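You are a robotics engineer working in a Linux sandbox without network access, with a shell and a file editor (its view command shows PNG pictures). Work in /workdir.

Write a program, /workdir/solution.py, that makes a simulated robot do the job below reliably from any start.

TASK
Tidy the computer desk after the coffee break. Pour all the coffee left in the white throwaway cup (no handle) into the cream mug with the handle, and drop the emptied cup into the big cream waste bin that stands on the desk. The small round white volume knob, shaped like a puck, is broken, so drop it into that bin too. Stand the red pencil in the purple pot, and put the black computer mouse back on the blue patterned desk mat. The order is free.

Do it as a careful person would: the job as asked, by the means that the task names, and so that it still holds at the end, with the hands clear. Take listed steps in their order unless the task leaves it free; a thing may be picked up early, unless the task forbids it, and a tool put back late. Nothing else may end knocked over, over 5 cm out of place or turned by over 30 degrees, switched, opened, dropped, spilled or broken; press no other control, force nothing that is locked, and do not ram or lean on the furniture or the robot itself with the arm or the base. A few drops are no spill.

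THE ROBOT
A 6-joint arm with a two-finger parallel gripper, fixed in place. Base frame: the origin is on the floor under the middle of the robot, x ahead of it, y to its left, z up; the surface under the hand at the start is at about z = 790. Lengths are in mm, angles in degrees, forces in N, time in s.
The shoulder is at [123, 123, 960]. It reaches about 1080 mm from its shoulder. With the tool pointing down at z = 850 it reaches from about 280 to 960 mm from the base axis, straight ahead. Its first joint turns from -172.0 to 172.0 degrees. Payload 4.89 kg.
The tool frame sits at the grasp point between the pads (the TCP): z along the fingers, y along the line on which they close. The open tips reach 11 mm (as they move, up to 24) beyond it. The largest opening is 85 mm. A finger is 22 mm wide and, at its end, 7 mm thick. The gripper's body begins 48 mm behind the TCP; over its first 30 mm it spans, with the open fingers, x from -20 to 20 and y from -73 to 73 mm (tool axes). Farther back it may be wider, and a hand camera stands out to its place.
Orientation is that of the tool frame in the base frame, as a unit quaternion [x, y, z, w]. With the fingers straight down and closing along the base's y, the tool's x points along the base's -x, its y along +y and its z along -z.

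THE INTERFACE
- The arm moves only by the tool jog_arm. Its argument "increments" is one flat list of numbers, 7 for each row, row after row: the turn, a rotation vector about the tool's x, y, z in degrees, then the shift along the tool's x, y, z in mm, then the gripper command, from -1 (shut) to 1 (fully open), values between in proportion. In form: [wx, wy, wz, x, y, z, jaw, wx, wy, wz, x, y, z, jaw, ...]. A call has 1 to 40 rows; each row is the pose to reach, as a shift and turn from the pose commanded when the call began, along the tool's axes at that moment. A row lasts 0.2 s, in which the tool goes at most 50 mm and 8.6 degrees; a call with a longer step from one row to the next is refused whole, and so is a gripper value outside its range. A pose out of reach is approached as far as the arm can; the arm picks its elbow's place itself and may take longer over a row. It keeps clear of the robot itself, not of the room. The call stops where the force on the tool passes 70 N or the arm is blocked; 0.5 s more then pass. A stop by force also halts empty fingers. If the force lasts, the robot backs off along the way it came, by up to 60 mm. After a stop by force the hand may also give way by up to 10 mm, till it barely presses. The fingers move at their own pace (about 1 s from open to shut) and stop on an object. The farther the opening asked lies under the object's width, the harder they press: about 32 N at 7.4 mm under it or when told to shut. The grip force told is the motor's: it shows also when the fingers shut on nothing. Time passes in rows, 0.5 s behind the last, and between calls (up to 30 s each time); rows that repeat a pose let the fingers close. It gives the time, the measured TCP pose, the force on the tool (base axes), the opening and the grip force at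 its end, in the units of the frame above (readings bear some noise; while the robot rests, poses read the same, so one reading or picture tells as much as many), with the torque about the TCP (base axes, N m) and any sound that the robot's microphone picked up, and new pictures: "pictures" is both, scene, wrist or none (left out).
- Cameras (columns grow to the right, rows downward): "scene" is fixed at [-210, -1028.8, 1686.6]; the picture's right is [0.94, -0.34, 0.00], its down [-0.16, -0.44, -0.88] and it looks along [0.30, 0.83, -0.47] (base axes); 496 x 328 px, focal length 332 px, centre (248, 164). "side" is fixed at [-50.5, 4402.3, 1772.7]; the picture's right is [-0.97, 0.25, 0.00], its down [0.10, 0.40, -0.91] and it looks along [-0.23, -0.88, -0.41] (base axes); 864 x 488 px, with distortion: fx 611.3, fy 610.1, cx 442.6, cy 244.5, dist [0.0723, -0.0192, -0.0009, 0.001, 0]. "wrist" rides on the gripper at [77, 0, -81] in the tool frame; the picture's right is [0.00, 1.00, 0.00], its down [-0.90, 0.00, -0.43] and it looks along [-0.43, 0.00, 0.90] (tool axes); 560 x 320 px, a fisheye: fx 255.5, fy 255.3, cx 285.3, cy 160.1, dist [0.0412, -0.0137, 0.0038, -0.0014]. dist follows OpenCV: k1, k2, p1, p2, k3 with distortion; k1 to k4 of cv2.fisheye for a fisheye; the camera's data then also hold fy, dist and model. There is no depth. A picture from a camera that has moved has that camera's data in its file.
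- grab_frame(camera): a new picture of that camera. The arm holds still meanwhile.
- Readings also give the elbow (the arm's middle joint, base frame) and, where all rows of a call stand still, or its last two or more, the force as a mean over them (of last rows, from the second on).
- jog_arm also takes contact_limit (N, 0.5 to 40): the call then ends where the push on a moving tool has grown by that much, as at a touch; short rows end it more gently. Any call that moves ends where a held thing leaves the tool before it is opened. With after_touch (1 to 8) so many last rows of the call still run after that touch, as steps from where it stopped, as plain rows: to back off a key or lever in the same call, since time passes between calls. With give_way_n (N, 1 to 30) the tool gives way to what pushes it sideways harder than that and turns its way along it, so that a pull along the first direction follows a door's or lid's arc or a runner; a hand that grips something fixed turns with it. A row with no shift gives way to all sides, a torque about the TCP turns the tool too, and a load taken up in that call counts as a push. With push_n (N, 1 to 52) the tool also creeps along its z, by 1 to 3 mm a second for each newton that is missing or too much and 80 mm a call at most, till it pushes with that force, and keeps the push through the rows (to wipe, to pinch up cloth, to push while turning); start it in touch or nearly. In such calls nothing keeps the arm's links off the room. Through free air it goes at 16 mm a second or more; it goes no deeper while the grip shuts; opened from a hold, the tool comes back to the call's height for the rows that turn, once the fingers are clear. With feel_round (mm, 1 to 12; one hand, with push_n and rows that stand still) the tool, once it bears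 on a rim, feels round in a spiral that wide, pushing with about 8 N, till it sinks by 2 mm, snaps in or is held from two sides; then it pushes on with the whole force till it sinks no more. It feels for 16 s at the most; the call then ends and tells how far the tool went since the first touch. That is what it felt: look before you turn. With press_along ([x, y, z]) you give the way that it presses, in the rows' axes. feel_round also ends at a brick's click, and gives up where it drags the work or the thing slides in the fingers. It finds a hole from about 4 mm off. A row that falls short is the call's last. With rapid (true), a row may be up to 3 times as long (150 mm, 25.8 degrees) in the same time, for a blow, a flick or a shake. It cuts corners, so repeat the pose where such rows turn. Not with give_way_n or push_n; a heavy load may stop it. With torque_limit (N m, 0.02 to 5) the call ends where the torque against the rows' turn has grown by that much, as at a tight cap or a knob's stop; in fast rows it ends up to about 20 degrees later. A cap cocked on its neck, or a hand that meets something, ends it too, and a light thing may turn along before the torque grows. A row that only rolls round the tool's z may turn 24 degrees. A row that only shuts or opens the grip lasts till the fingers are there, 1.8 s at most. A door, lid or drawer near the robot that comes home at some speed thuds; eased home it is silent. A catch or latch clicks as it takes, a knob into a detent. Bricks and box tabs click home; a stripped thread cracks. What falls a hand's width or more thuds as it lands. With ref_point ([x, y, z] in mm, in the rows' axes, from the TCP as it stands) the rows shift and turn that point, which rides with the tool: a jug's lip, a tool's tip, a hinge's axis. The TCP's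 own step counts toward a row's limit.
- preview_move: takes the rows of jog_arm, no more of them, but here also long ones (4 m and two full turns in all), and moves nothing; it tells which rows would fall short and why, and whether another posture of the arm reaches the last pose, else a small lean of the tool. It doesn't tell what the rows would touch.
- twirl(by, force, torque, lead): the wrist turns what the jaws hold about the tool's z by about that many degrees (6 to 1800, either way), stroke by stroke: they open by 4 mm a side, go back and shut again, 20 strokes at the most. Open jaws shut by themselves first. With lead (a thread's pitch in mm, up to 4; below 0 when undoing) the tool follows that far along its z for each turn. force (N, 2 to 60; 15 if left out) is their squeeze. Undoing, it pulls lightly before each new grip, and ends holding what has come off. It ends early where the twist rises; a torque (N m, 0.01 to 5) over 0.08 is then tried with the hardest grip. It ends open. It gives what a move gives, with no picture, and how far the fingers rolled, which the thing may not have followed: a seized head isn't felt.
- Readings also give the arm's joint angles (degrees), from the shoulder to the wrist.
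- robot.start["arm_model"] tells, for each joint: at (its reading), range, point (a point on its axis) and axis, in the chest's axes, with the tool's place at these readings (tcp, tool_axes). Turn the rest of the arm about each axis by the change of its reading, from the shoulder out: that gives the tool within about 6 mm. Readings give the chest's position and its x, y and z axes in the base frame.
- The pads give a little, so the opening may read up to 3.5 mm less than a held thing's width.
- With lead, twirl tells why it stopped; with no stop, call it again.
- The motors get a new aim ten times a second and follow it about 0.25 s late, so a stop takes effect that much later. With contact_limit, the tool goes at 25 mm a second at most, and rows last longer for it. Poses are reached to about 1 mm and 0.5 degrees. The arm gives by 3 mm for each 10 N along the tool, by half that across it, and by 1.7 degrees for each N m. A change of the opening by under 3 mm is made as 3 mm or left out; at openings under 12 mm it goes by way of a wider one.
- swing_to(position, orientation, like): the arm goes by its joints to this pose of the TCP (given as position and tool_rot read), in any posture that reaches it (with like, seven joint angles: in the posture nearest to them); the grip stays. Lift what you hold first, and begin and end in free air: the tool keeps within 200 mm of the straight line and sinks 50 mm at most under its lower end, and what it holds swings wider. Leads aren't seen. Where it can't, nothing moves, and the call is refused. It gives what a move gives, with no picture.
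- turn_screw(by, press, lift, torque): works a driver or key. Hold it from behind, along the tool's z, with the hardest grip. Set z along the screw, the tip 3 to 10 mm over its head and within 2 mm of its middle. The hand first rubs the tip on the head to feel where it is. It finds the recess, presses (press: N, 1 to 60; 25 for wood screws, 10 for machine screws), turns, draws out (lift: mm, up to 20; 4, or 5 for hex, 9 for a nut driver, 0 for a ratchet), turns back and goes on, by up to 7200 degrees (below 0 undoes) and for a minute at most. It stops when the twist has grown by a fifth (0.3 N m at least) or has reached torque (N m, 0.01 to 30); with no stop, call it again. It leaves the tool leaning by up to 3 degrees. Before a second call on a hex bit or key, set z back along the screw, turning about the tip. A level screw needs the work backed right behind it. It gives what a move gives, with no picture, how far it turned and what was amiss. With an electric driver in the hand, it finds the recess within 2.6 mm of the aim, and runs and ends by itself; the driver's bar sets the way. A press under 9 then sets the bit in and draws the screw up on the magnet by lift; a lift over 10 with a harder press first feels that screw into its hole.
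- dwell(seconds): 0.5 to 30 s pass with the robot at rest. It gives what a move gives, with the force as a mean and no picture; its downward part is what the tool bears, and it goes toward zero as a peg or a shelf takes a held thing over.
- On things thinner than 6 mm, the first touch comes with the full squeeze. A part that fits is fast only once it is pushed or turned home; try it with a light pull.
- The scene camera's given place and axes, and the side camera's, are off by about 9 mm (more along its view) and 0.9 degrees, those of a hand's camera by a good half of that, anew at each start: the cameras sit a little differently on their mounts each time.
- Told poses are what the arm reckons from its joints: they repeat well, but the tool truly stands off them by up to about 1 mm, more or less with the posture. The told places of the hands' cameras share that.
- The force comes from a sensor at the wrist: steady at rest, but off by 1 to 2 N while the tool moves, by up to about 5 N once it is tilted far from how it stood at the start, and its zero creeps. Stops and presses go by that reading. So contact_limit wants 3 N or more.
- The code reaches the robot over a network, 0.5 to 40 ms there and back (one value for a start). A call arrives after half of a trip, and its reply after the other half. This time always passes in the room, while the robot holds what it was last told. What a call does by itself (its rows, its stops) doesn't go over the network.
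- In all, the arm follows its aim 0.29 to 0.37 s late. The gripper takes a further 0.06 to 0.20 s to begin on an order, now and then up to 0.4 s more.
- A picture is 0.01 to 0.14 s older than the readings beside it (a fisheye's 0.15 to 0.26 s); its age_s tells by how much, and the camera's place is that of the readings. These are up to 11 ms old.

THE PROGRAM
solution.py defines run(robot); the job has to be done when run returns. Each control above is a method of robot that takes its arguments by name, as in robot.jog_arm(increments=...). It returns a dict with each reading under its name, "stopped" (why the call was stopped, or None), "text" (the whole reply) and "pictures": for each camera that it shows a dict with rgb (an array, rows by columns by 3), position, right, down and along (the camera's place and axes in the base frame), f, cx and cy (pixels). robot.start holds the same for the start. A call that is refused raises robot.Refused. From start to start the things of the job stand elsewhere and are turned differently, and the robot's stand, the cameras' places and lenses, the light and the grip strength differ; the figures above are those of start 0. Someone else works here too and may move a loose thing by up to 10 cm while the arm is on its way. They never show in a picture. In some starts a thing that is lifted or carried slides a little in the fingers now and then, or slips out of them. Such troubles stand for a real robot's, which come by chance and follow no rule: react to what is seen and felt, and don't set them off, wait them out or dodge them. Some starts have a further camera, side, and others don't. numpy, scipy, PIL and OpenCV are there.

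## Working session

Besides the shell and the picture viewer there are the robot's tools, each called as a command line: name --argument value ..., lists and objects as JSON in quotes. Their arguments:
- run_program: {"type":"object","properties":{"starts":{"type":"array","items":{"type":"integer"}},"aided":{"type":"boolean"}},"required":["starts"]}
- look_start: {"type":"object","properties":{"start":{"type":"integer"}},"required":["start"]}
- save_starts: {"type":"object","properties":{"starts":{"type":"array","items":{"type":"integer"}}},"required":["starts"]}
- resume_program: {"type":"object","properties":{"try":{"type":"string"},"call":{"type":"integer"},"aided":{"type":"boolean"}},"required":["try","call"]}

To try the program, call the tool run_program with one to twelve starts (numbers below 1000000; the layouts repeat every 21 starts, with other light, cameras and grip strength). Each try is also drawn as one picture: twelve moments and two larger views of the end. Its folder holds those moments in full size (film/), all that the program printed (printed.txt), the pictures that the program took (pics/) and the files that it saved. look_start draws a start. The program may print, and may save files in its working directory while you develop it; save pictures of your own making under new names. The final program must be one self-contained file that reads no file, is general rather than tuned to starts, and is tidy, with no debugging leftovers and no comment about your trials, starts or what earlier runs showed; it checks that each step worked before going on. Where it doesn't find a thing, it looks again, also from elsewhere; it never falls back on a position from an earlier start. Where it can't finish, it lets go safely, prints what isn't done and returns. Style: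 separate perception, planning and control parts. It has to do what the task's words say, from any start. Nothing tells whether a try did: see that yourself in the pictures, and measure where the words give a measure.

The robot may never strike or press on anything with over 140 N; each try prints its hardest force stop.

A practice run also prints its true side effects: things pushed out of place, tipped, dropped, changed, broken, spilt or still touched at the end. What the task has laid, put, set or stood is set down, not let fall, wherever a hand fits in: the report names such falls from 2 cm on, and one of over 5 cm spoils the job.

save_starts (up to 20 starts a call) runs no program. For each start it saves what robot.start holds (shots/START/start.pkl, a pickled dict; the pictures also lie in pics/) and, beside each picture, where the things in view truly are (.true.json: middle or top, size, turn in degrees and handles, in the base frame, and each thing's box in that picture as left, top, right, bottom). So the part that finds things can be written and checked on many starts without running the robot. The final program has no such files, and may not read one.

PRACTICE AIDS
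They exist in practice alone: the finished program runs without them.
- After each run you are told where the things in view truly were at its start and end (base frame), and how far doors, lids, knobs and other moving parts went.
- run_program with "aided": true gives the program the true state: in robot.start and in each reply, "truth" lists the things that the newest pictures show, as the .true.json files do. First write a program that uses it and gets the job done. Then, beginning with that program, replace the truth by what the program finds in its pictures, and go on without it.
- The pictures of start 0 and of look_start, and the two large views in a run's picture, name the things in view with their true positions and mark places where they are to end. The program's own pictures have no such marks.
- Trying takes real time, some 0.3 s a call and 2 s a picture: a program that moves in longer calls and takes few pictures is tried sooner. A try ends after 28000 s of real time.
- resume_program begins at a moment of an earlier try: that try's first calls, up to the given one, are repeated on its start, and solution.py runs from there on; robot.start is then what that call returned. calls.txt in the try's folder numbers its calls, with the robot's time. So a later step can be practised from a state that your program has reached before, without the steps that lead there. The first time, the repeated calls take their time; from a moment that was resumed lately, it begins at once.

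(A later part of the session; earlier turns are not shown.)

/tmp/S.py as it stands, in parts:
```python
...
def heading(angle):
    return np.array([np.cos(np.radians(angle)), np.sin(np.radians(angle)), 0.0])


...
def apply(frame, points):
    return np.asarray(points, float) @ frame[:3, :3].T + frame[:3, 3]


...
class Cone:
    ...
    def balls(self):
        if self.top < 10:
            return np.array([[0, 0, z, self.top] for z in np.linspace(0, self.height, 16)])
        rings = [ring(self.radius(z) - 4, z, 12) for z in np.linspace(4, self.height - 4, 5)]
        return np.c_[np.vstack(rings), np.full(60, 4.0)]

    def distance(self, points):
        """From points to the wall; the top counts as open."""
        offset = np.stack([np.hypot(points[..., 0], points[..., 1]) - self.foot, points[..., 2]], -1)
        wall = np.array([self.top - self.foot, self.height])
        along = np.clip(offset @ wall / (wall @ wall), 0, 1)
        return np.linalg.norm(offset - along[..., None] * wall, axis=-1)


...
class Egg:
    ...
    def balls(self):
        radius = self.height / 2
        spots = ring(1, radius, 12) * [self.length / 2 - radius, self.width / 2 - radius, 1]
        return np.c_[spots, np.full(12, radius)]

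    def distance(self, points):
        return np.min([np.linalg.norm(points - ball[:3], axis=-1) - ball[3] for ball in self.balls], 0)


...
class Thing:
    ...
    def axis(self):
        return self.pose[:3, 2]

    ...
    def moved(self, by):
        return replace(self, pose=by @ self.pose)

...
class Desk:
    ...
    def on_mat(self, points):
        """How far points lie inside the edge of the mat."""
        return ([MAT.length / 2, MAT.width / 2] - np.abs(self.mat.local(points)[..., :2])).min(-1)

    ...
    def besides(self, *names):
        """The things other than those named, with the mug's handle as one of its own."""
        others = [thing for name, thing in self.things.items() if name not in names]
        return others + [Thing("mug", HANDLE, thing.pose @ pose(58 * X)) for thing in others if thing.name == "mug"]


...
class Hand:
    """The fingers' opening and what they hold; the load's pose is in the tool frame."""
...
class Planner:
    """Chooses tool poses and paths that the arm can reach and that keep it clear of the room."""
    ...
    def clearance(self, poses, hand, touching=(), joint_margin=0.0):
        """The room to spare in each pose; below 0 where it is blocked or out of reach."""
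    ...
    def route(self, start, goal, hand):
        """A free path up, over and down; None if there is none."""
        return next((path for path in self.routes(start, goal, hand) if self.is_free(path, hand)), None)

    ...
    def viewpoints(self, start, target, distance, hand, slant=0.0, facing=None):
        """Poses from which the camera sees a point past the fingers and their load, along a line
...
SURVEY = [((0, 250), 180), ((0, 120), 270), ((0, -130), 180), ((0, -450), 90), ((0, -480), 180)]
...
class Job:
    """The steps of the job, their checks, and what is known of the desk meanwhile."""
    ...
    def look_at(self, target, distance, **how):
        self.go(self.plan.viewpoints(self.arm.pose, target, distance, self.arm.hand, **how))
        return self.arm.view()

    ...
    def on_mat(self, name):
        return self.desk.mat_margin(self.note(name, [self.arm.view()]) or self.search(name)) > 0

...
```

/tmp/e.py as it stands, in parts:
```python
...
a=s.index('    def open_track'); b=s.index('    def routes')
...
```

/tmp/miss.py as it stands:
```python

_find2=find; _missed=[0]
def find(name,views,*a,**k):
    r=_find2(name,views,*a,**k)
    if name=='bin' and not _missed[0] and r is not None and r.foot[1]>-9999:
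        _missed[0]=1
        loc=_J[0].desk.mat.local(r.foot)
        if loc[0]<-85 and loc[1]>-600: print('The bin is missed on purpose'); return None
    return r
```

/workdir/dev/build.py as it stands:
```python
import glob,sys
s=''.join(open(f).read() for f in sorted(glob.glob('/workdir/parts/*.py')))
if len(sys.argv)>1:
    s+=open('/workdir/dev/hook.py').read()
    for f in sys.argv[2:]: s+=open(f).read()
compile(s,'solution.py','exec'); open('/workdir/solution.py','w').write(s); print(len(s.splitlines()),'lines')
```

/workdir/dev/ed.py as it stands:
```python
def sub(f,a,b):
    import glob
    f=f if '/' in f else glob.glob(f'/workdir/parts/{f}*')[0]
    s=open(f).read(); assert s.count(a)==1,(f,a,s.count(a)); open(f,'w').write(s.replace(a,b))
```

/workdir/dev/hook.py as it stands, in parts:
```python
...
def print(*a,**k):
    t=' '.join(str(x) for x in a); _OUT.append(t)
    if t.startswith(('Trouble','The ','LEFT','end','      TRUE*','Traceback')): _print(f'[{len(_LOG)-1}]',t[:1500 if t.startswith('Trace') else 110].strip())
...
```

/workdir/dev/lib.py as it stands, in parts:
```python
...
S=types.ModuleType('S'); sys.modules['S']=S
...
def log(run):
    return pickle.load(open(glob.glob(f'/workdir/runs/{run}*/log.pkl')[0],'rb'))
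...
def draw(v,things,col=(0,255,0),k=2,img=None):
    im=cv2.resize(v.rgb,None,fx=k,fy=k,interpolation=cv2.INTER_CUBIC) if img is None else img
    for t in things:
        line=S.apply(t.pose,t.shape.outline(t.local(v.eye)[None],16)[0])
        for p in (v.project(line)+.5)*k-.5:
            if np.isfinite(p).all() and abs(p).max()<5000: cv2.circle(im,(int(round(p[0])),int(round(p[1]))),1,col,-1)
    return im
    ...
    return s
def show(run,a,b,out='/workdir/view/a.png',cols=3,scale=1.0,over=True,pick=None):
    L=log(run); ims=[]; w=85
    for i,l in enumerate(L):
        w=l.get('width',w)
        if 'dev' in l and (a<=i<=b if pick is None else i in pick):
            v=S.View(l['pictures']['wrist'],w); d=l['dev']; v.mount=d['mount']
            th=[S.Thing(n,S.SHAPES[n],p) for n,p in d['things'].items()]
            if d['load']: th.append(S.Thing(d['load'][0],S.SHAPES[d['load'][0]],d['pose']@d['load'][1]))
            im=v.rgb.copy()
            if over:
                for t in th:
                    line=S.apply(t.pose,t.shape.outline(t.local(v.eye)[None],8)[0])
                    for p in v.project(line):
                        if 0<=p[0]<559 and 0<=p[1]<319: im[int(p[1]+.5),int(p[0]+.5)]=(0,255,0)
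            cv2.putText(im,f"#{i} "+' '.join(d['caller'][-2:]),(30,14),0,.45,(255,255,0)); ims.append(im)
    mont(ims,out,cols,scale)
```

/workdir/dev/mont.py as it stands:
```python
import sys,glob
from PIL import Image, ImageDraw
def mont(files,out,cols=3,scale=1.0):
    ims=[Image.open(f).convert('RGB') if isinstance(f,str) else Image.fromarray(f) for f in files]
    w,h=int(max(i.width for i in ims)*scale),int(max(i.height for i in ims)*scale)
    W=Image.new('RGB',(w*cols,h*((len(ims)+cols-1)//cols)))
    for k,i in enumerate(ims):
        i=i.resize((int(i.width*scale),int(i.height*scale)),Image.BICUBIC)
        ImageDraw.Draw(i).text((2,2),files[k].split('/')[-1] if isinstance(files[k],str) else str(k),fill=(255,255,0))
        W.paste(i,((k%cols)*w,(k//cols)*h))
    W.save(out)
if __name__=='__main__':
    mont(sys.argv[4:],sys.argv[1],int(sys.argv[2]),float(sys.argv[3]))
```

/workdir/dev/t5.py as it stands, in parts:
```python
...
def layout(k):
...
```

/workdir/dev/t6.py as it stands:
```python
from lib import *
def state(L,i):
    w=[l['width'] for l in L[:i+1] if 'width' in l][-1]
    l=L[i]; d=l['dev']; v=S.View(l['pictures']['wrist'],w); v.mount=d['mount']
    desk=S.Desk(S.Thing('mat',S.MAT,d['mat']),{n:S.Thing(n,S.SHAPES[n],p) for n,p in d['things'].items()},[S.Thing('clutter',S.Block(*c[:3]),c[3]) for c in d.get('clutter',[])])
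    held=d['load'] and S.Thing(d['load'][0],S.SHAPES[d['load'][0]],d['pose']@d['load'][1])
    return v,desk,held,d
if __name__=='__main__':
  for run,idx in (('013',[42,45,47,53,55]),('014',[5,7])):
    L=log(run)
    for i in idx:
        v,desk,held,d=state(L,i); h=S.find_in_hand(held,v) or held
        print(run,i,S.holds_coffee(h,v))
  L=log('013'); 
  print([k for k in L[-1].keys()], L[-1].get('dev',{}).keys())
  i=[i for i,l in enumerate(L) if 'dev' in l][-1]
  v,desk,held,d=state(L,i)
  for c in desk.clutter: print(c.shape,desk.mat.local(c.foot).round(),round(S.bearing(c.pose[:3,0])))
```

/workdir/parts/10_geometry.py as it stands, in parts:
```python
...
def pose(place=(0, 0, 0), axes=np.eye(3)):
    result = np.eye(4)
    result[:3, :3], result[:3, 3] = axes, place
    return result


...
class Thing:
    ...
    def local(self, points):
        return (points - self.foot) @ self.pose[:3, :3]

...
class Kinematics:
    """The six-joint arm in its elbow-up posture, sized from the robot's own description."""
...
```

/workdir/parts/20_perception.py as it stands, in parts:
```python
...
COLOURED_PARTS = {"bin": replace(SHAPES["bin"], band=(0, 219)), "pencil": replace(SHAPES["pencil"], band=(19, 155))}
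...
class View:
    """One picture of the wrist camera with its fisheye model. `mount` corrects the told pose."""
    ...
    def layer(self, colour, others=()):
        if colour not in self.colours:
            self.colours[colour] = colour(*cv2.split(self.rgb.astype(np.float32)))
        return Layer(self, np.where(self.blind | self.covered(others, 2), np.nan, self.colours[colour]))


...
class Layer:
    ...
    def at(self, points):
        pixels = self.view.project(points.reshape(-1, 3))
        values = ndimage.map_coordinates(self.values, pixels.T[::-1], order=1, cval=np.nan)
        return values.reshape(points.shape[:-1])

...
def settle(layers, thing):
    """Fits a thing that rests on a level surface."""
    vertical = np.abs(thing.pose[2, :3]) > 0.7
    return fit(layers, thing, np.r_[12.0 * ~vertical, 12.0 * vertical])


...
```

```bash
cd /workdir/dev; grep -n "find bin\|survey\|sweep" ../runs/021_start44/dev.txt | head -20; sed -n '/take(.pencil/,/take(.mouse/p' ../runs/021_start34/dev.txt | cut -c1-140; cat > t37.py <<'E'
from lib import *
from t6 import state
L=log('021_start44')
idx=[i for i,l in enumerate(L) if 'dev' in l]
_,desk,_,d=state(L,[i for i in idx if i>60][0])
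t=desk.things['bin']; ims=[]
for grp in ([0,2,4,6,8,10],[12,14,16,18,20],[22,24,26,28,30],[32,34,36,38,40]):
    V=[S.View(L[i]['pictures']['wrist'],85) for i in grp]
    for v in V: v.mount=d['mount']
    s=S.settle([v.layer(S.paleness,desk.besides('bin')) for v in V],t)
    each=[S.settle([v.layer(S.paleness,desk.besides('bin'))],t) for v in V]
    print(grp,round(s.in_view,2),round(s.support,2),' '.join(f"{x.in_view:.2f}/{x.support:.2f}" for x in each))
    tb=S.replace(t,shape=S.COLOURED_PARTS['bin'])
    ims+=[draw(v,[tb],k=1) for v,x in zip(V,each) if x.in_view>0.05]
mont(ims,'/workdir/view/a.png',4,0.8)
E
python3 t37.py
```

```text
1:survey #0 t0.0 real 0
2:sweep #0 t0.0 real 0
3:   find bin #10 6v -> [ 449. -379.  908.] err [-2.2  1.9] 1.2s
12:sweep #10 t20.9 real 67
13:   find bin #20 5v -> None  0.4s
15:survey #20 t59.2 real 109
16:sweep #20 t59.2 real 109
17:   find bin #30 6v -> None  0.5s
25:sweep #30 t81.6 real 153
26:   find bin #40 5v -> None  0.4s
28:survey #40 t118.6 real 198
29:sweep #40 t118.6 real 198
30:   find bin #50 6v -> [ 449. -379.  908.] err [-2.   1.7] 0.4s
55:sweep #102 t275.3 real 487
take('pencil',) #63 t155.5 real 307
      TRUE* pencil moved by [ 77. -25.   0.] tilt 11
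   find pencil #68 1v -> [603. 454. 797.] err [-23.6  -0.7] 0.1s
      TRUE* pencil moved by [5. 0. 0.] tilt 64
   find pencil #72 1v -> None  0.1s
search('pencil',) #73 t173.8 real 336
   #83 t187.3 [625. 520. 816.] w31.2 g0.0 F[0.0, -1.3, 1.9] STOP stopped in row 7: the force on the tool changed by as much a 
      TRUE pot moved by [3. 1. 0.] tilt 0
   #96 t217.1 [665. 382. 949.] w7.6 g33.8 F[0.0, 1.2, -1.2] STOP stopped in row 22: the force on the tool changed by as much  
      TRUE pencil moved by [  -8.  -17. -154.] tilt 94
   pencil_in_pot #100 -> [-0.27 -0.11  0.96]
take('mouse',) #100 t226.4 real 442
[0, 2, 4, 6, 8, 10] 1.0 0.8 1.00/0.92 0.00/0.00 0.00/0.00 0.54/1.00 1.00/0.78 1.00/0.76
[12, 14, 16, 18, 20] 1.0 0.56 0.00/0.00 0.00/0.00 0.00/0.00 1.00/0.66 1.00/0.63
[22, 24, 26, 28, 30] 1.0 0.65 0.14/1.00 0.00/0.00 0.59/0.99 1.00/0.72 1.00/0.66
[32, 34, 36, 38, 40] 1.0 0.69 0.00/0.00 0.00/0.00 0.62/1.00 1.00/0.73 1.00/0.67
```

View /workdir/view/a.png

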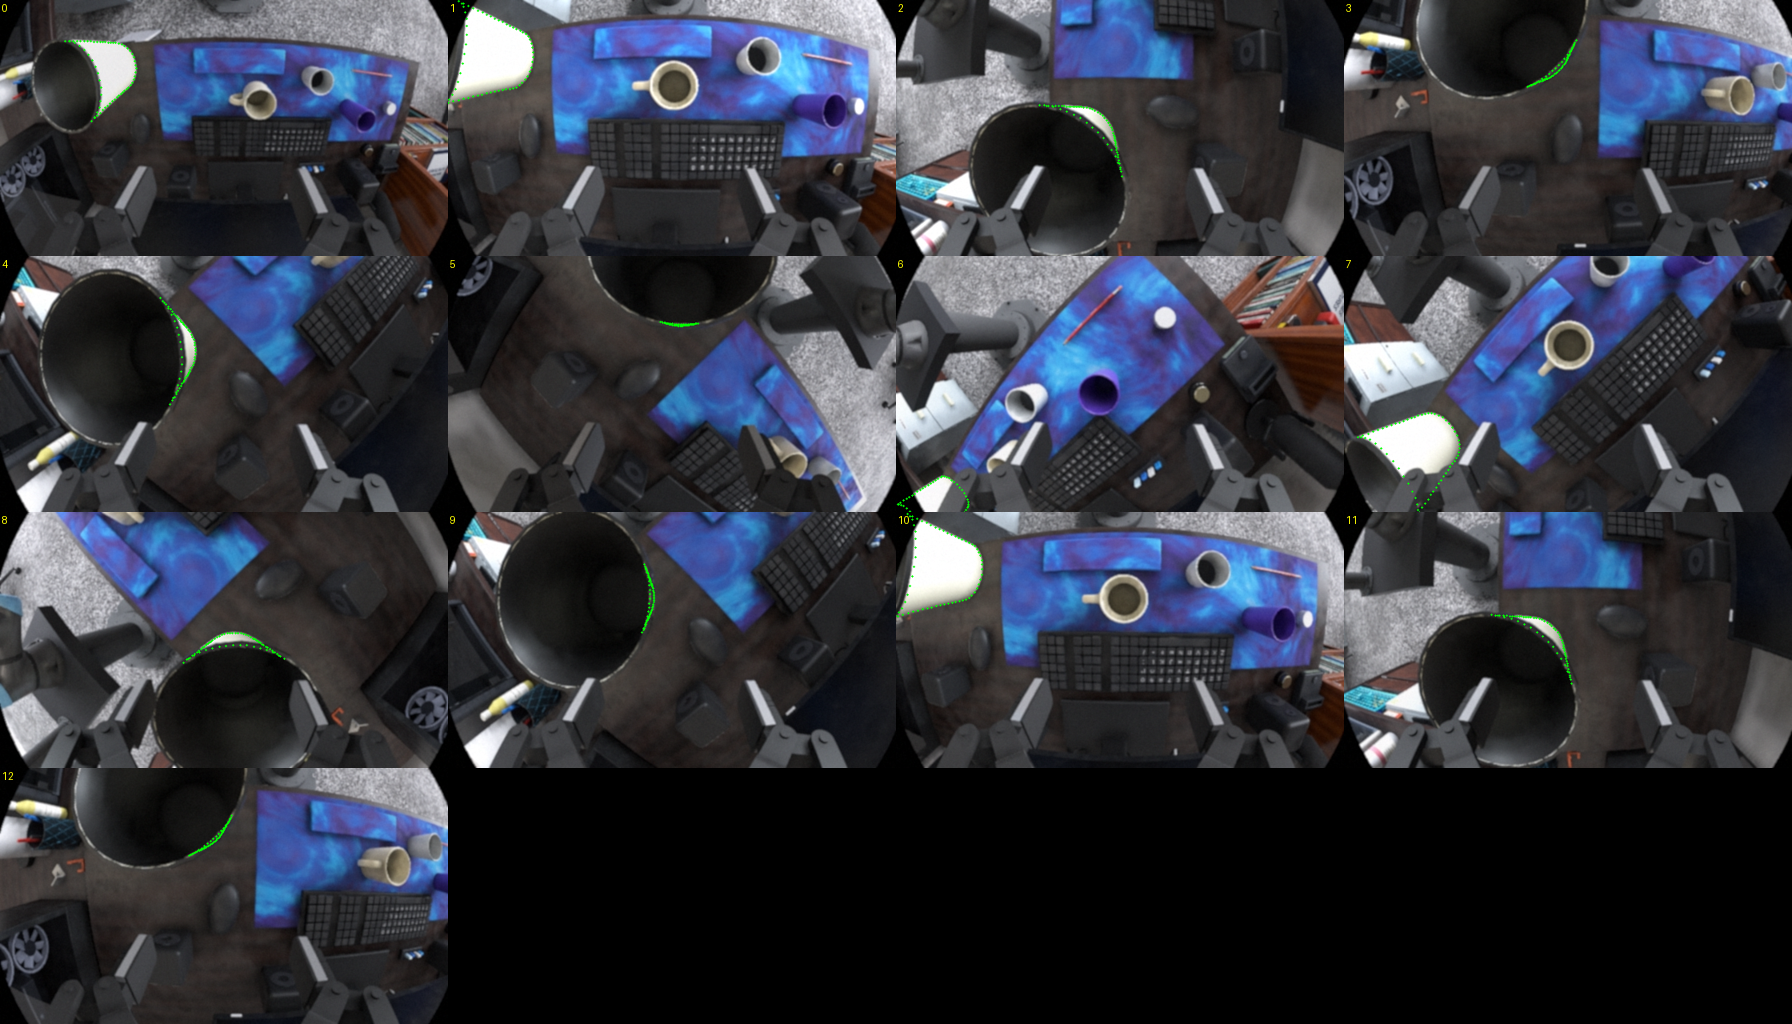

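```bash
cd /workdir/dev; cat > e43.py <<'E'
from ed import sub
sub('10','''    """A round body about its z axis. With a `band`, only the wall between two levels is outlined."""''',
'''    """A round body about its z axis. With a `band`, only the wall between two levels is outlined,
    and only where the eye is far enough off the axis to see more than a sliver of it."""''')
sub('10','''        share = np.arange(steps) / steps
        near, far''','''        if self.band:
            half[half < np.radians(55)] = 0
        share = np.arange(steps) / steps
        near, far''')
sub('50','''SURVEY = [((0, 250), 180), ((0, 120), 270), ((0, -130), 180), ((0, -450), 90), ((0, -480), 180)]
''','''# The views of a sweep: how far left of the mat's middle, from how far, and where the camera faces.
SWEEP = [(250, 430, 180), (120, 430, 270), (-130, 430, 180), (-280, 600, 180), (-450, 430, 90), (-480, 430, 180)]
''')
sub('50','''        return [self.look_at(self.desk.at(*spot), 430, facing=facing + aside) for spot, facing in SURVEY]
''','''        return [self.look_at(self.desk.at(0, left), far, facing=facing + aside) for left, far, facing in SWEEP]
''')
E
python3 e43.py; python3 t37.py; cat t5.py | head -70
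```

```text
[0, 2, 4, 6, 8, 10] 1.0 0.93 1.00/0.92 0.00/0.00 0.00/0.00 0.54/1.00 0.00/0.00 0.00/0.00
[12, 14, 16, 18, 20] 0.0 0.0 0.00/0.00 0.00/0.00 0.00/0.00 0.00/0.00 0.00/0.00
[22, 24, 26, 28, 30] 0.59 0.99 0.14/1.00 0.00/0.00 0.59/0.99 0.00/0.00 0.00/0.00
[32, 34, 36, 38, 40] 0.62 1.0 0.00/0.00 0.00/0.00 0.62/1.00 0.00/0.00 0.00/0.00
# offline planning of the whole job on true layouts
from lib import *
def layout(k):
    s=pickle.load(open(f'/workdir/shots/{k}/start.pkl','rb')); T={}
    for j in (k,k+21):
      for c in ('wrist','scene','side'):
        try: T={**truth(json.load(open(f'/workdir/shots/{j}/pics/000_{c}.true.json'))['things']),**T}
        except FileNotFoundError: pass
    D=S.Desk(S.Thing('mat',S.MAT,S.pose([*T['mat']['c'][:2],790],S.turn(S.UP,S.wrap(T['mat']['yaw'],90)))))
    for n in S.SHAPES:
        if n not in T:
            if n=='bin':
                v=S.View(s['pictures']['wrist'],85); th=S.find('bin',[v],D)
                if th: D.things[n]=th
                else: D.things[n]=S.standing('bin',D.at(-20,-700)); print('   no bin')
            else: print('   missing',n)
            continue
        p=D.dropped(T[n]['c'])
        D.things[n]=S.lying(n,p,T[n]['yaw']) if n=='pencil' else S.standing(n,p,T[n]['yaw'])
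    D.clutter=[S.Thing('clutter',S.Block(88,446,28),D.mat.pose@S.pose([104,-96,3])),S.Thing('clutter',S.Block(74,254,12),D.mat.pose@S.pose([-100,-180,3]))]
    return s,D
def desc(P,at,hand,touch=()):
    q=P.arm.joints(at[None])[0]; z=at[:3,2]; f=S.bearing(np.cross(S.UP,at[:3,1]))
    return f"f{f%360:.0f} l{np.degrees(np.arcsin(z@S.heading(f))):.0f} b{np.degrees(np.arcsin(at[2,1])):.0f} c{P.clearance(at[None],hand,touch)[0]:.0f}"
def whole(s,D,quiet=False):
    P=S.Planner(S.Kinematics(s),D); cur=S.pose(s['position'],S.Rotation.from_quat(s['tool_rot']).as_matrix()); out=[]; t0=time.time()
    def go(tag,opts,hand,touch=(),show=True):
        nonlocal cur
        for i,o in enumerate(opts[:8]):
            p=P.route(cur,o.stations[0],hand)
            if p is not None:
                if show or i: out.append(f"{tag}{'*'*i} {desc(P,o.stations[-1],hand,touch)}")
                cur=o.stations[0]; return o.stations
        out.append(f'{tag} FAIL({len(opts)})'); raise StopIteration
    try:
        things=D.things; D.things={}
        for spot,f in S.SURVEY: go('look',P.viewpoints(cur,D.at(*spot),430,S.Hand(),facing=f),S.Hand(),show=False)
        D.things=things
        def take(n,fn):
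            nonlocal cur
            th=D.things[n]; h=S.Hand(min(2*th.shape.girth+24,85)); st=go(n,fn(th,h),h,[n]); del D.things[n]; cur=S.shifted(st[-1],35*S.UP) if n=='cup' else st[0]
            return S.Hand(2*th.shape.girth,S.as_held(th,st[-1])),st[-1]
        def drop(n,h):
            b=D.things['bin']; go('lookbin',P.viewpoints(cur,b.middle,447,h,slant=45),h,show=False); go('drop',P.drops(cur,b,h),h)
            go('lookin',P.viewpoints(cur,b.top,190,S.Hand()),S.Hand(),show=False)
        h,g=take('knob',lambda th,h:P.top_grasps(cur,th,h)); drop('knob',h)
        h,g=take('cup',lambda th,h:P.side_grasps(th,D.things['mug'],h)); oo=P.pours(cur,D.things['mug'],h); f=S.bearing((oo[0].stations[3]@h.load.pose)[:3,0]) if oo else None; out.append(f'pour {f and round(f%360)}')
        if f is None: out.append('FAIL'); raise StopIteration
        cur=P.pouring(D.things['mug'],h,f,[30])[0]; drop('cup',h)
        h,g=take('pencil',lambda th,h:P.pencil_grasps(cur,th,h)); st=go('ins',P.insertions(cur,D.things['pot'],h),h); cur=st[-1]
        go('lookpot',P.viewpoints(cur,D.things['pot'].top,220,S.Hand(30),slant=35),S.Hand(30),show=False)
        h,g=take('mouse',lambda th,h:P.top_grasps(cur,th,h)); st=go('set',P.set_downs(cur,h,g,30),h); out.append(str(np.round(D.mat.local(h.load.moved(st[-1]).middle))))
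    except StopIteration: pass
    return ' | '.join(out)+f' {time.time()-t0:.0f}s'
if __name__=='__main__':
  for k in map(int,sys.argv[1:]):
    s,D=layout(k); b=np.round(D.mat.local(D.things['bin'].foot))[:2]; print(k,b,whole(s,D),flush=True)
```

```bash
cd /workdir/dev; sed -i 's/half < np.radians(55)/half < np.radians(50)/' ../parts/10_geometry.py; sed -i "s/for spot,f in S.SURVEY: go('look',P.viewpoints(cur,D.at(\*spot),430,S.Hand(),facing=f)/for lf,far,f in S.SWEEP: go('look',P.viewpoints(cur,D.at(0,lf),far,S.Hand(),facing=f)/" t5.py; cat > t38.py <<'E'
from t5 import *
def fake(s,at,opening=85):
    v=S.View(s['pictures']['wrist'],opening); v.told=at@S.CAMERA; v.rgb=np.full_like(v.rgb,60); return v
for k in map(int,sys.argv[1:]):
    s,D=layout(k); things=D.things; b=things['bin']
    P=S.Planner(S.Kinematics(s),D); cur=S.pose(s['position'],S.Rotation.from_quat(s['tool_rot']).as_matrix()); out=[]
    for aside in (0,45,-45):
        iv=[];mv=[];room=99
        for lf,far,f in S.SWEEP:
            D.things={}
            for o in P.viewpoints(cur,D.at(0,lf),far,S.Hand(),facing=f+aside)[:8]:
                p=P.route(cur,o.stations[0],S.Hand())
                if p is not None: break
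            else: iv.append(-1); continue
            D.things=things; room=min(room,P.clearance(p,S.Hand()).min())
            cur=o.stations[0]; v=fake(s,cur)
            iv.append(S.settle([v.layer(S.paleness,D.besides('bin'))],b).in_view)
            mv.append(S.settle([v.layer(S.paleness,D.besides('mouse'))],things['mouse']).in_view)
        out.append('bin '+' '.join(f'{x:.1f}' for x in iv[2:])+f' m{max(mv):.1f} r{room:.0f}'+(' FAIL' if min(iv)<0 else ''))
    print(k,np.round(D.mat.local(b.foot))[:2],' | '.join(out),flush=True)
E
(timeout 570 python3 t38.py 0 1 2 3 4 5 6 7 8 9 10 > /tmp/a.txt 2>&1 &) ; timeout 570 python3 t38.py 11 12 13 14 15 16 17 18 19 20; sleep 25; cat /tmp/a.txt
```

```text
   no bin
11 [ -20. -700.] bin 0.4 1.0 1.0 1.0 m1.0 r71 | bin 0.0 0.3 0.9 0.6 m1.0 r59 | bin 0.1 0.5 0.9 0.9 m1.0 r67
12 [ -64. -742.] bin 0.3 1.0 0.7 0.9 m1.0 r71 | bin 0.0 0.0 0.6 0.2 m1.0 r52 | bin 0.2 0.6 0.5 0.7 m1.0 r67
13 [  -6. -698.] bin 0.4 1.0 1.0 1.0 m1.0 r71 | bin 0.0 0.5 0.9 0.7 m1.0 r68 | bin 0.1 0.6 0.9 1.0 m1.0 r68
14 [ -85. -639.] bin 0.5 1.0 0.9 0.0 m1.0 r71 | bin 0.0 0.2 0.8 0.0 m1.0 r52 | bin 0.5 0.7 0.8 0.0 m1.0 r67
15 [ -24. -710.] bin 0.4 1.0 1.0 1.0 m1.0 r71 | bin 0.0 0.3 0.8 0.6 m1.0 r52 | bin 0.1 0.5 0.9 0.9 m1.0 r67
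16 [   3. -698.] bin 0.4 1.0 1.0 1.0 m1.0 r71 | bin 0.0 0.5 0.9 0.7 m1.0 r59 | bin 0.1 0.4 0.9 0.9 m1.0 r67
17 [ -25. -682.] bin 0.4 1.0 0.9 1.0 m1.0 r71 | bin 0.0 0.4 0.9 0.7 m1.0 r52 | bin 0.2 0.5 0.9 1.0 m1.0 r67
18 [  30. -751.] bin 0.4 1.0 0.7 1.0 m1.0 r71 | bin 0.0 0.4 0.7 0.6 m1.0 r62 | bin 0.0 0.2 0.5 0.9 m1.0 r67
19 [ -51. -703.] bin 0.4 1.0 0.8 1.0 m1.0 r71 | bin 0.0 0.2 0.7 0.6 m1.0 r68 | bin 0.2 0.6 0.8 0.7 m1.0 r68
20 [ -58. -718.] bin 0.4 1.0 0.8 0.9 m1.0 r71 | bin 0.0 0.1 0.6 0.3 m1.0 r59 | bin 0.2 0.5 0.7 0.7 m1.0 r67
0 [ -72. -732.] bin 0.4 1.0 0.7 0.9 m1.0 r71 | bin 0.0 0.1 0.6 0.3 m1.0 r58 | bin 0.2 0.5 0.6 0.7 m1.0 r67
1 [  33. -704.] bin 0.5 1.0 1.0 1.0 m1.0 r71 | bin 0.0 0.6 0.9 0.7 m1.0 r65 | bin 0.0 0.6 0.7 0.9 m1.0 r67
2 [ -94. -561.] bin 0.5 1.0 0.0 0.0 m1.0 r71 | bin 0.0 0.6 0.0 0.0 m1.0 r59 | bin 0.6 0.8 0.0 0.0 m1.0 r67
3 [ -18. -742.] bin 0.4 1.0 0.8 1.0 m1.0 r71 | bin 0.0 0.2 0.6 0.5 m1.0 r59 | bin 0.1 0.5 0.8 0.8 m1.0 r67
4 [ -74. -713.] bin 0.4 1.0 0.7 0.9 m1.0 r71 | bin 0.0 0.1 0.7 0.3 m1.0 r52 | bin 0.2 0.6 0.6 0.7 m1.0 r67
5 [  -5. -710.] bin 0.4 1.0 1.0 1.0 m1.0 r71 | bin 0.0 0.4 0.9 0.6 m1.0 r65 | bin 0.1 0.6 0.9 0.9 m1.0 r67
6 [ -67. -667.] bin 0.4 0.9 0.8 0.9 m1.0 r71 | bin 0.0 0.2 0.7 0.7 m1.0 r59 | bin 0.4 0.6 0.8 0.8 m1.0 r67
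7 [ -31. -718.] bin 0.4 1.0 1.0 1.0 m1.0 r71 | bin 0.0 0.2 0.7 0.6 m1.0 r59 | bin 0.1 0.5 0.9 0.8 m1.0 r67
8 [ -24. -690.] bin 0.4 1.0 1.0 1.0 m1.0 r71 | bin 0.0 0.3 0.9 0.7 m1.0 r62 | bin 0.1 0.5 0.9 1.0 m1.0 r67
9 [  -7. -739.] bin 0.4 1.0 0.8 1.0 m1.0 r71 | bin 0.0 0.3 0.8 0.6 m1.0 r65 | bin 0.1 0.4 0.8 0.9 m1.0 r67
10 [   7. -657.] bin 0.5 1.0 1.0 0.0 m1.0 r71 | bin 0.0 0.6 1.0 0.0 m1.0 r59 | bin 0.1 0.8 1.0 0.0 m1.0 r67
```

```bash
cd /workdir/dev; cat > e44.py <<'E'
from ed import sub
sub('50','''# The views of a sweep: how far left of the mat's middle, from how far, and where the camera faces.
SWEEP = [(250, 430, 180), (120, 430, 270), (-130, 430, 180), (-280, 600, 180), (-450, 430, 90), (-480, 430, 180)]
''','''# The close views of a sweep: how far left of the mat's middle they aim, and where the camera faces.
SWEEP = [(250, 180), (120, 270), (-130, 180), (-450, 90), (-480, 180)]
''')
sub('50','''        """Pictures of the whole desk, from other sides than the last time."""''','''        """Pictures of the whole desk: one from high up, and close ones from other sides than the last time."""''')
sub('50','''        return [self.look_at(self.desk.at(0, left), far, facing=facing + aside) for left, far, facing in SWEEP]
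''','''        overview = self.look_at(self.desk.at(0, -280), 600, facing=180)
        return [overview, *(self.look_at(self.desk.at(0, left), 430, facing=facing + aside) for left, facing in SWEEP)]
''')
E
python3 e44.py; sed -i "s/for lf,far,f in S.SWEEP: go/for lf,far,f in [(-280,600,180)]+[(a,430,b) for a,b in S.SWEEP]: go/" t5.py; cd ..; awk 'length>120{print FILENAME": "FNR": "length}' parts/*.py;  python3 dev/build.py dev /tmp/miss.py
```

```text
1747 lines
```

View /workdir/runs/021_start34/film.png

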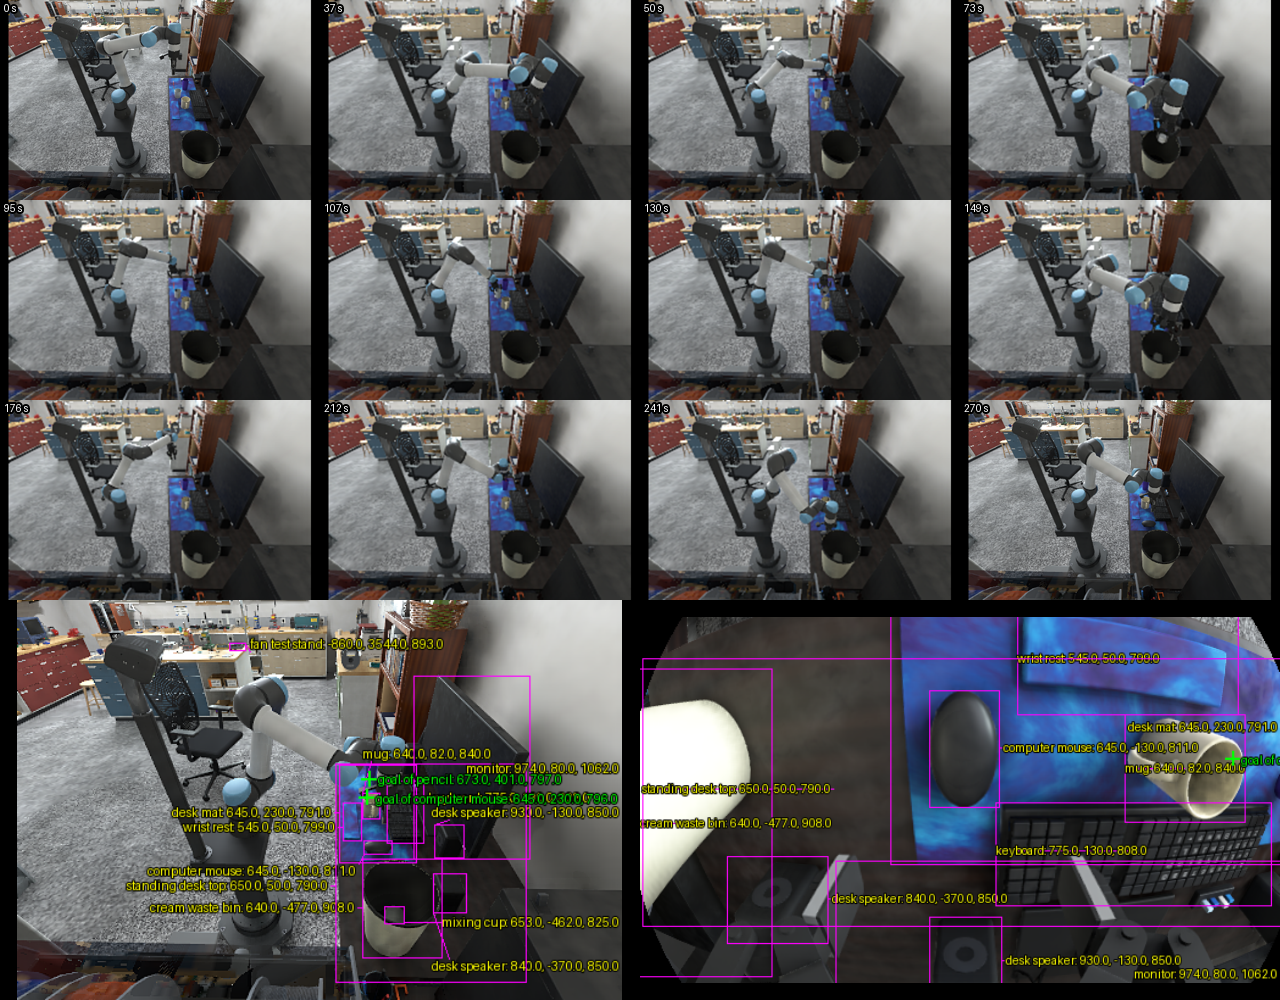

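```bash
cd /workdir; cat > /tmp/corrupt.py <<'E'

_att=Job.attempt
def _attempt(self,name,step,worked):
    rng=np.random.default_rng(int(np.asarray(self.first_view.rgb).sum())+len(_LOG))
    who={'pour':['cup','mug'],'stand_in_pot':['pot'],'throw_away':['bin']}.get(getattr(step,'__name__',''),[])
    if who and (who!=['bin'] or rng.random()<.6):
        n=who[rng.integers(len(who))]; th=self.desk.things[n]
        for _ in range(300):
            new=th.moved(pose(rng.uniform(65,100)*heading(rng.uniform(0,360))))
            pts=apply(new.pose,new.shape.balls[:,:3])
            if min(o.distance(pts).min() for o in self.desk.besides(n)+self.desk.clutter+self.plan.furniture)>12 and (self.desk.on_mat(pts).min()>0 if n!='bin' else self.desk.mat.local(new.foot)[0]>-100 and self.desk.on_mat(pts).max()<0):
                self.desk.things[n]=new; print(f'The {n} is believed off by {np.round(new.foot-th.foot)[:2]}'); break
    return _att(self,name,step,worked)
Job.attempt=_attempt
E
python3 dev/build.py dev /tmp/corrupt.py
```

```text
1752 lines
```

run_program --starts '[43,44,45,46,47,48]' --aided true

```text
start 43: the program ran to its end; ended at 290 s after 125 calls; force stops 0; side effects: none; picture: runs/022_start43/film.png
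truly, at the start (base frame, mm): mixing cup middle [580.0, 210.0, 833.0], turned -180.0 degrees; mug middle [640.0, 32.0, 840.0], turned -90.0 degrees; cream waste bin top [673.0, -517.0, 793.0], turned 91.0 degrees; volume knob middle [660.0, 530.0, 807.0], turned -180.0 degrees; pencil middle [550.0, 430.0, 797.0], turned -90.0 degrees; printed pot top [670.0, 350.0, 797.0], turned -180.0 degrees; fan test stand middle [-820.0, 3467.0, 893.0], turned -4.0 degrees; computer mouse middle [750.0, -310.0, 808.0], turned -100.0 degrees; desk mat middle [645.0, 180.0, 791.0], turned -180.0 degrees
truly, at the end (base frame, mm): mixing cup middle [668.0, -543.0, 825.0], turned 135.0 degrees; mug middle [640.0, 32.0, 840.0], turned -90.0 degrees; volume knob middle [640.0, -478.0, 808.0], turned -56.0 degrees; pencil middle [671.0, 331.0, 881.0], turned 97.0 degrees; printed pot top [670.0, 350.0, 797.0], turned 180.0 degrees; fan test stand middle [-820.0, 3467.0, 893.0], turned -4.0 degrees; computer mouse middle [644.0, -180.0, 811.0], turned -90.0 degrees; desk mat middle [645.0, 180.0, 791.0], turned -180.0 degrees; wrist rest middle [545.0, 0.0, 799.0], turned -180.0 degrees; desk speaker middle [930.0, -180.0, 850.0], turned -90.0 degrees; desk speaker middle [840.0, -420.0, 850.0], turned -90.0 degrees; keyboard middle [775.0, 80.0, 808.0], turned -90.0 degrees; cream waste bin middle [673.0, -519.0, 908.0], turned 92.0 degrees; standing desk top top [650.0, 0.0, 790.0], turned -90.0 degrees; monitor middle [974.0, 30.0, 1062.0], turned -90.0 degrees
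truly, parts that move: drive dock copy button slides from 0 (shut) to 4 (open) mm: -0 at the start, -0 to -0 on the way, -0 at the end; computer power switch turns from 0 (shut) to 44 (open) degrees: -0 at the start, -0 to -0 on the way, -0 at the end; middle computer fan turns from 0 (shut) to 360 (open) degrees: 0 at the start, 0 to 0 on the way, 0 at the end; top computer fan turns from 0 (shut) to 360 (open) degrees: 0 at the start, 0 to 0 on the way, 0 at the end
[12] The bin is believed off by [-11. -70.]
[35] The mug is believed off by [ 12. -66.]
[69] The pot is believed off by [38. 90.]
[103] TRUE* mouse moved by [54. -3.  0.] tilt 0
[125] LEFT []
[125] end t 289.6 calls 126 real 475

start 44: the program ran to its end; ended at 378 s after 155 calls; force stops 0; side effects: none; picture: runs/022_start44/film.png
truly, at the start (base frame, mm): mixing cup middle [480.0, 210.0, 833.0], turned -180.0 degrees; mug middle [540.0, 32.0, 840.0], turned -90.0 degrees; cream waste bin top [451.0, -381.0, 793.0], turned 89.0 degrees; volume knob middle [560.0, 530.0, 807.0], turned -180.0 degrees; pencil middle [450.0, 430.0, 797.0], turned -90.0 degrees; printed pot top [570.0, 350.0, 797.0], turned -180.0 degrees; fan test stand middle [-960.0, 3494.0, 893.0], turned 0.0 degrees; computer mouse middle [650.0, -310.0, 808.0], turned -100.0 degrees; desk mat middle [545.0, 180.0, 791.0], turned -180.0 degrees; monitor middle [874.0, 30.0, 1062.0], turned -90.0 degrees
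truly, at the end (base frame, mm): mixing cup middle [468.0, -389.0, 825.0], turned 97.0 degrees; mug middle [540.0, 32.0, 840.0], turned -90.0 degrees; volume knob middle [401.0, -377.0, 815.0], turned 177.0 degrees; printed pot top [570.0, 350.0, 797.0], turned 180.0 degrees; fan test stand middle [-960.0, 3494.0, 893.0], turned 0.0 degrees; computer mouse middle [533.0, -182.0, 811.0], turned 101.0 degrees; desk mat middle [545.0, 180.0, 791.0], turned -180.0 degrees; cream waste bin middle [450.0, -381.0, 908.0], turned 89.0 degrees; wrist rest middle [445.0, 0.0, 799.0], turned -180.0 degrees; desk speaker middle [830.0, -180.0, 850.0], turned -90.0 degrees; desk speaker middle [740.0, -420.0, 850.0], turned -90.0 degrees; keyboard middle [675.0, 80.0, 808.0], turned -90.0 degrees; standing desk top top [550.0, 0.0, 790.0], turned -90.0 degrees; monitor middle [874.0, 30.0, 1062.0], turned -90.0 degrees
truly, parts that move: drive dock copy button slides from 0 (shut) to 4 (open) mm: -0 at the start, -0 to -0 on the way, -0 at the end; computer power switch turns from 0 (shut) to 44 (open) degrees: -0 at the start, -0 to -0 on the way, -0 at the end; small printer file dial turns from 0 (shut) to 120 (open) degrees: 0 at the start, 0 to 0 on the way, 0 at the end; small printer door turns from 0 (shut) to 110 (open) degrees: 0 at the start, 0 to 0 on the way, 0 at the end
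[12] The bin is believed off by [ 85. -30.]
[47] The cup is believed off by [ 58. -48.]
[71] The bin is believed off by [95. -8.]
[93] The pot is believed off by [-73.  -2.]
[155] LEFT []
[155] end t 377.5 calls 156 real 615

start 45: the program ran to its end; ended at 337 s after 149 calls; force stops 0; side effects: none; picture: runs/022_start45/film.png
truly, at the start (base frame, mm): mixing cup middle [520.0, 216.0, 833.0], turned -180.0 degrees; mug middle [581.0, 39.0, 840.0], turned -90.0 degrees; volume knob middle [598.0, 537.0, 807.0], turned -180.0 degrees; pencil middle [488.0, 436.0, 797.0], turned -90.0 degrees; printed pot top [609.0, 357.0, 797.0], turned -180.0 degrees; fan test stand middle [-909.0, 3444.0, 893.0], turned 0.0 degrees; computer mouse middle [710.0, -320.0, 808.0], turned 77.0 degrees; desk mat middle [585.0, 187.0, 791.0], turned -180.0 degrees
truly, at the end (base frame, mm): mixing cup middle [569.0, -538.0, 834.0], turned 133.0 degrees; mug middle [581.0, 39.0, 840.0], turned -90.0 degrees; volume knob middle [614.0, -569.0, 815.0], turned -24.0 degrees; pencil middle [599.0, 341.0, 881.0], turned 57.0 degrees; printed pot top [609.0, 357.0, 797.0], turned -180.0 degrees; fan test stand middle [-909.0, 3444.0, 893.0], turned 0.0 degrees; computer mouse middle [578.0, -174.0, 811.0], turned 91.0 degrees; desk mat middle [585.0, 187.0, 791.0], turned -180.0 degrees; wrist rest middle [486.0, 6.0, 799.0], turned -180.0 degrees; desk speaker middle [880.0, -230.0, 850.0], turned -90.0 degrees; keyboard middle [716.0, 88.0, 808.0], turned -90.0 degrees; standing desk top top [600.0, -50.0, 790.0], turned -90.0 degrees; monitor middle [924.0, -20.0, 1062.0], turned -90.0 degrees; desk speaker middle [790.0, -470.0, 850.0], turned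 -90.0 degrees; cream waste bin middle [566.0, -556.0, 908.0], turned -28.0 degrees
truly, parts that move: drive dock copy button slides from 0 (shut) to 4 (open) mm: -0 at the start, -0 to -0 on the way, -0 at the end; computer power switch turns from 0 (shut) to 44 (open) degrees: -0 at the start, -0 to -0 on the way, -0 at the end; middle computer fan turns from 0 (shut) to 360 (open) degrees: 0 at the start, 0 to 0 on the way, 0 at the end; top computer fan turns from 0 (shut) to 360 (open) degrees: 0 at the start, 0 to 0 on the way, 0 at the end; bottom computer fan turns from 0 (shut) to 360 (open) degrees: 0 at the start, 0 to 0 on the way, 0 at the end
[19] TRUE* knob moved by [61. 35.  0.] tilt 0
[23] Trouble: the fingers missed the knob.
[50] The cup is believed off by [61. 38.]
[89] The bin is believed off by [27. 61.]
[99] The pot is believed off by [-71. -54.]
[149] LEFT []
[149] end t 337.1 calls 150 real 499

start 46: the program ran to its end; ended at 447 s after 226 calls; force stops 0; side effects: none; picture: runs/022_start46/film.png
truly, at the start (base frame, mm): mixing cup middle [530.0, 210.0, 833.0], turned 180.0 degrees; mug middle [590.0, 32.0, 840.0], turned -90.0 degrees; volume knob middle [610.0, 530.0, 807.0], turned 180.0 degrees; pencil middle [500.0, 430.0, 797.0], turned -90.0 degrees; printed pot top [620.0, 350.0, 797.0], turned 180.0 degrees; fan test stand middle [-909.0, 3494.0, 893.0], turned 0.0 degrees; computer mouse middle [686.0, -309.0, 808.0], turned 85.0 degrees; desk mat middle [595.0, 180.0, 791.0], turned 180.0 degrees
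truly, at the end (base frame, mm): mixing cup middle [510.0, -533.0, 825.0], turned 159.0 degrees; mug middle [590.0, 32.0, 840.0], turned -90.0 degrees; volume knob middle [557.0, -555.0, 808.0], turned -64.0 degrees; printed pot top [620.0, 350.0, 797.0], turned 180.0 degrees; fan test stand middle [-909.0, 3494.0, 893.0], turned 0.0 degrees; computer mouse middle [584.0, -181.0, 811.0], turned 92.0 degrees; desk mat middle [595.0, 180.0, 791.0], turned 180.0 degrees; wrist rest middle [495.0, 0.0, 799.0], turned 180.0 degrees; desk speaker middle [880.0, -180.0, 850.0], turned -90.0 degrees; desk speaker middle [790.0, -420.0, 850.0], turned -90.0 degrees; keyboard middle [725.0, 80.0, 808.0], turned -90.0 degrees; cream waste bin middle [525.0, -534.0, 908.0], turned 99.0 degrees; standing desk top top [600.0, 0.0, 790.0], turned -90.0 degrees; monitor middle [924.0, 30.0, 1062.0], turned -90.0 degrees
truly, parts that move: drive dock copy button slides from 0 (shut) to 4 (open) mm: -0 at the start, -0 to -0 on the way, -0 at the end; middle computer fan turns from 0 (shut) to 360 (open) degrees: 0 at the start, 0 to 0 on the way, 0 at the end; top computer fan turns from 0 (shut) to 360 (open) degrees: 0 at the start, 0 to 0 on the way, 0 at the end; small printer file dial turns from 0 (shut) to 120 (open) degrees: 0 at the start, 0 to 0 on the way, 0 at the end; bottom computer fan turns from 0 (shut) to 360 (open) degrees: 0 at the start, 0 to 0 on the way, 0 at the end; small printer door turns from 0 (shut) to 110 (open) degrees: 0 at the start, 0 to 0 on the way, 0 at the end; computer power switch turns from 0 (shut) to 44 (open) degrees: -0 at the start, -0 to -0 on the way, -0 at the end
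[12] The bin is believed off by [56. 40.]
[26] Trouble: the knob slipped out of the fingers.
[42] Trouble: the knob slipped out of the fingers.
[60] Trouble: the knob slipped out of the fingers.
[74] Trouble: the knob slipped out of the fingers.
[99] The cup is believed off by [ 68. -12.]
[123] The bin is believed off by [36. 92.]
[133] The pot is believed off by [24. 94.]
[149] Trouble: the pencil slipped out of the fingers.
[171] Trouble: the pencil slipped out of the fingers.
[226] LEFT []
[226] end t 447.4 calls 227 real 688

start 47: the program ran to its end; ended at 284 s after 125 calls; force stops 0; side effects: none; picture: runs/022_start47/film.png
truly, at the start (base frame, mm): mixing cup middle [580.0, 210.0, 833.0], turned 180.0 degrees; mug middle [640.0, 32.0, 840.0], turned -90.0 degrees; volume knob middle [660.0, 530.0, 807.0], turned 180.0 degrees; pencil middle [550.0, 430.0, 797.0], turned -90.0 degrees; printed pot top [670.0, 350.0, 797.0], turned 180.0 degrees; fan test stand middle [-859.0, 3494.0, 893.0], turned 0.0 degrees; computer mouse middle [671.0, -325.0, 808.0], turned 110.0 degrees; desk mat middle [645.0, 180.0, 791.0], turned 180.0 degrees
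truly, at the end (base frame, mm): mixing cup middle [649.0, -492.0, 834.0], turned 145.0 degrees; mug middle [640.0, 32.0, 840.0], turned -90.0 degrees; volume knob middle [623.0, -553.0, 808.0], turned 102.0 degrees; pencil middle [674.0, 331.0, 882.0], turned 104.0 degrees; printed pot top [670.0, 350.0, 797.0], turned 180.0 degrees; fan test stand middle [-859.0, 3494.0, 893.0], turned 0.0 degrees; computer mouse middle [634.0, -183.0, 811.0], turned 90.0 degrees; desk mat middle [645.0, 180.0, 791.0], turned 180.0 degrees; wrist rest middle [545.0, 0.0, 799.0], turned 180.0 degrees; desk speaker middle [930.0, -180.0, 850.0], turned -90.0 degrees; desk speaker middle [840.0, -420.0, 850.0], turned -90.0 degrees; keyboard middle [775.0, 80.0, 808.0], turned -90.0 degrees; cream waste bin middle [640.0, -530.0, 908.0], turned -58.0 degrees; standing desk top top [650.0, 0.0, 790.0], turned -90.0 degrees; monitor middle [974.0, 30.0, 1062.0], turned -90.0 degrees
truly, parts that move: drive dock copy button slides from 0 (shut) to 4 (open) mm: -0 at the start, -0 to -0 on the way, -0 at the end; computer power switch turns from 0 (shut) to 44 (open) degrees: -0 at the start, -0 to -0 on the way, -0 at the end; middle computer fan turns from 0 (shut) to 360 (open) degrees: 0 at the start, 0 to 0 on the way, 0 at the end; top computer fan turns from 0 (shut) to 360 (open) degrees: 0 at the start, 0 to 0 on the way, 0 at the end; bottom computer fan turns from 0 (shut) to 360 (open) degrees: 0 at the start, 0 to 0 on the way, 0 at the end
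[12] The bin is believed off by [63. 26.]
[17] TRUE* knob moved by [52. 21.  0.] tilt 0
[41] The mug is believed off by [  8. -79.]
[75] The pot is believed off by [-75. -49.]
[125] LEFT []
[125] end t 284.1 calls 126 real 463

start 48: the program ran to its end; ended at 394 s after 180 calls; force stops 0; side effects: none; picture: runs/022_start48/film.png
truly, at the start (base frame, mm): mixing cup middle [530.0, 160.0, 833.0], turned 180.0 degrees; mug middle [590.0, -18.0, 840.0], turned -90.0 degrees; cream waste bin top [526.0, -545.0, 793.0], turned 72.0 degrees; volume knob middle [610.0, 480.0, 807.0], turned 180.0 degrees; pencil middle [500.0, 380.0, 797.0], turned -90.0 degrees; printed pot top [620.0, 300.0, 797.0], turned 180.0 degrees; fan test stand middle [-909.0, 3444.0, 893.0], turned 0.0 degrees; computer mouse middle [690.0, -344.0, 808.0], turned 80.0 degrees; desk mat middle [595.0, 130.0, 791.0], turned 180.0 degrees
truly, at the end (base frame, mm): mixing cup middle [488.0, -527.0, 858.0], turned 48.0 degrees; mug middle [590.0, -18.0, 840.0], turned -90.0 degrees; cream waste bin top [525.0, -546.0, 793.0], turned 72.0 degrees; volume knob middle [517.0, -556.0, 808.0], turned 106.0 degrees; pencil middle [606.0, 286.0, 881.0], turned 49.0 degrees; printed pot top [620.0, 300.0, 797.0], turned 180.0 degrees; fan test stand middle [-909.0, 3444.0, 893.0], turned 0.0 degrees; computer mouse middle [604.0, -241.0, 811.0], turned 91.0 degrees; desk mat middle [595.0, 130.0, 791.0], turned 180.0 degrees; wrist rest middle [495.0, -50.0, 799.0], turned 180.0 degrees; desk speaker middle [880.0, -230.0, 850.0], turned -90.0 degrees; desk speaker middle [790.0, -470.0, 850.0], turned -90.0 degrees; cream waste bin middle [525.0, -546.0,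 908.0], turned 72.0 degrees; keyboard middle [725.0, 30.0, 808.0], turned -90.0 degrees; standing desk top top [600.0, -50.0, 790.0], turned -90.0 degrees; monitor middle [924.0, -20.0, 1062.0], turned -90.0 degrees
truly, parts that move: drive dock copy button slides from 0 (shut) to 4 (open) mm: -0 at the start, -0 to -0 on the way, -0 at the end; computer power switch turns from 0 (shut) to 44 (open) degrees: -0 at the start, -0 to -0 on the way, -0 at the end; middle computer fan turns from 0 (shut) to 360 (open) degrees: 0 at the start, 0 to 0 on the way, 0 at the end; top computer fan turns from 0 (shut) to 360 (open) degrees: 0 at the start, 0 to 0 on the way, 0 at the end
[12] The bin is believed off by [ 65. -30.]
[35] The cup is believed off by [ 71. -56.]
[59] The bin is believed off by [76. -1.]
[69] The pot is believed off by [71.  6.]
[81] Trouble: the pencil is not to be seen.
[109] Trouble: the pencil slipped out of the fingers.
[156] Trouble: the mouse slipped out of the fingers.
[180] LEFT []
[180] end t 393.5 calls 181 real 580
```

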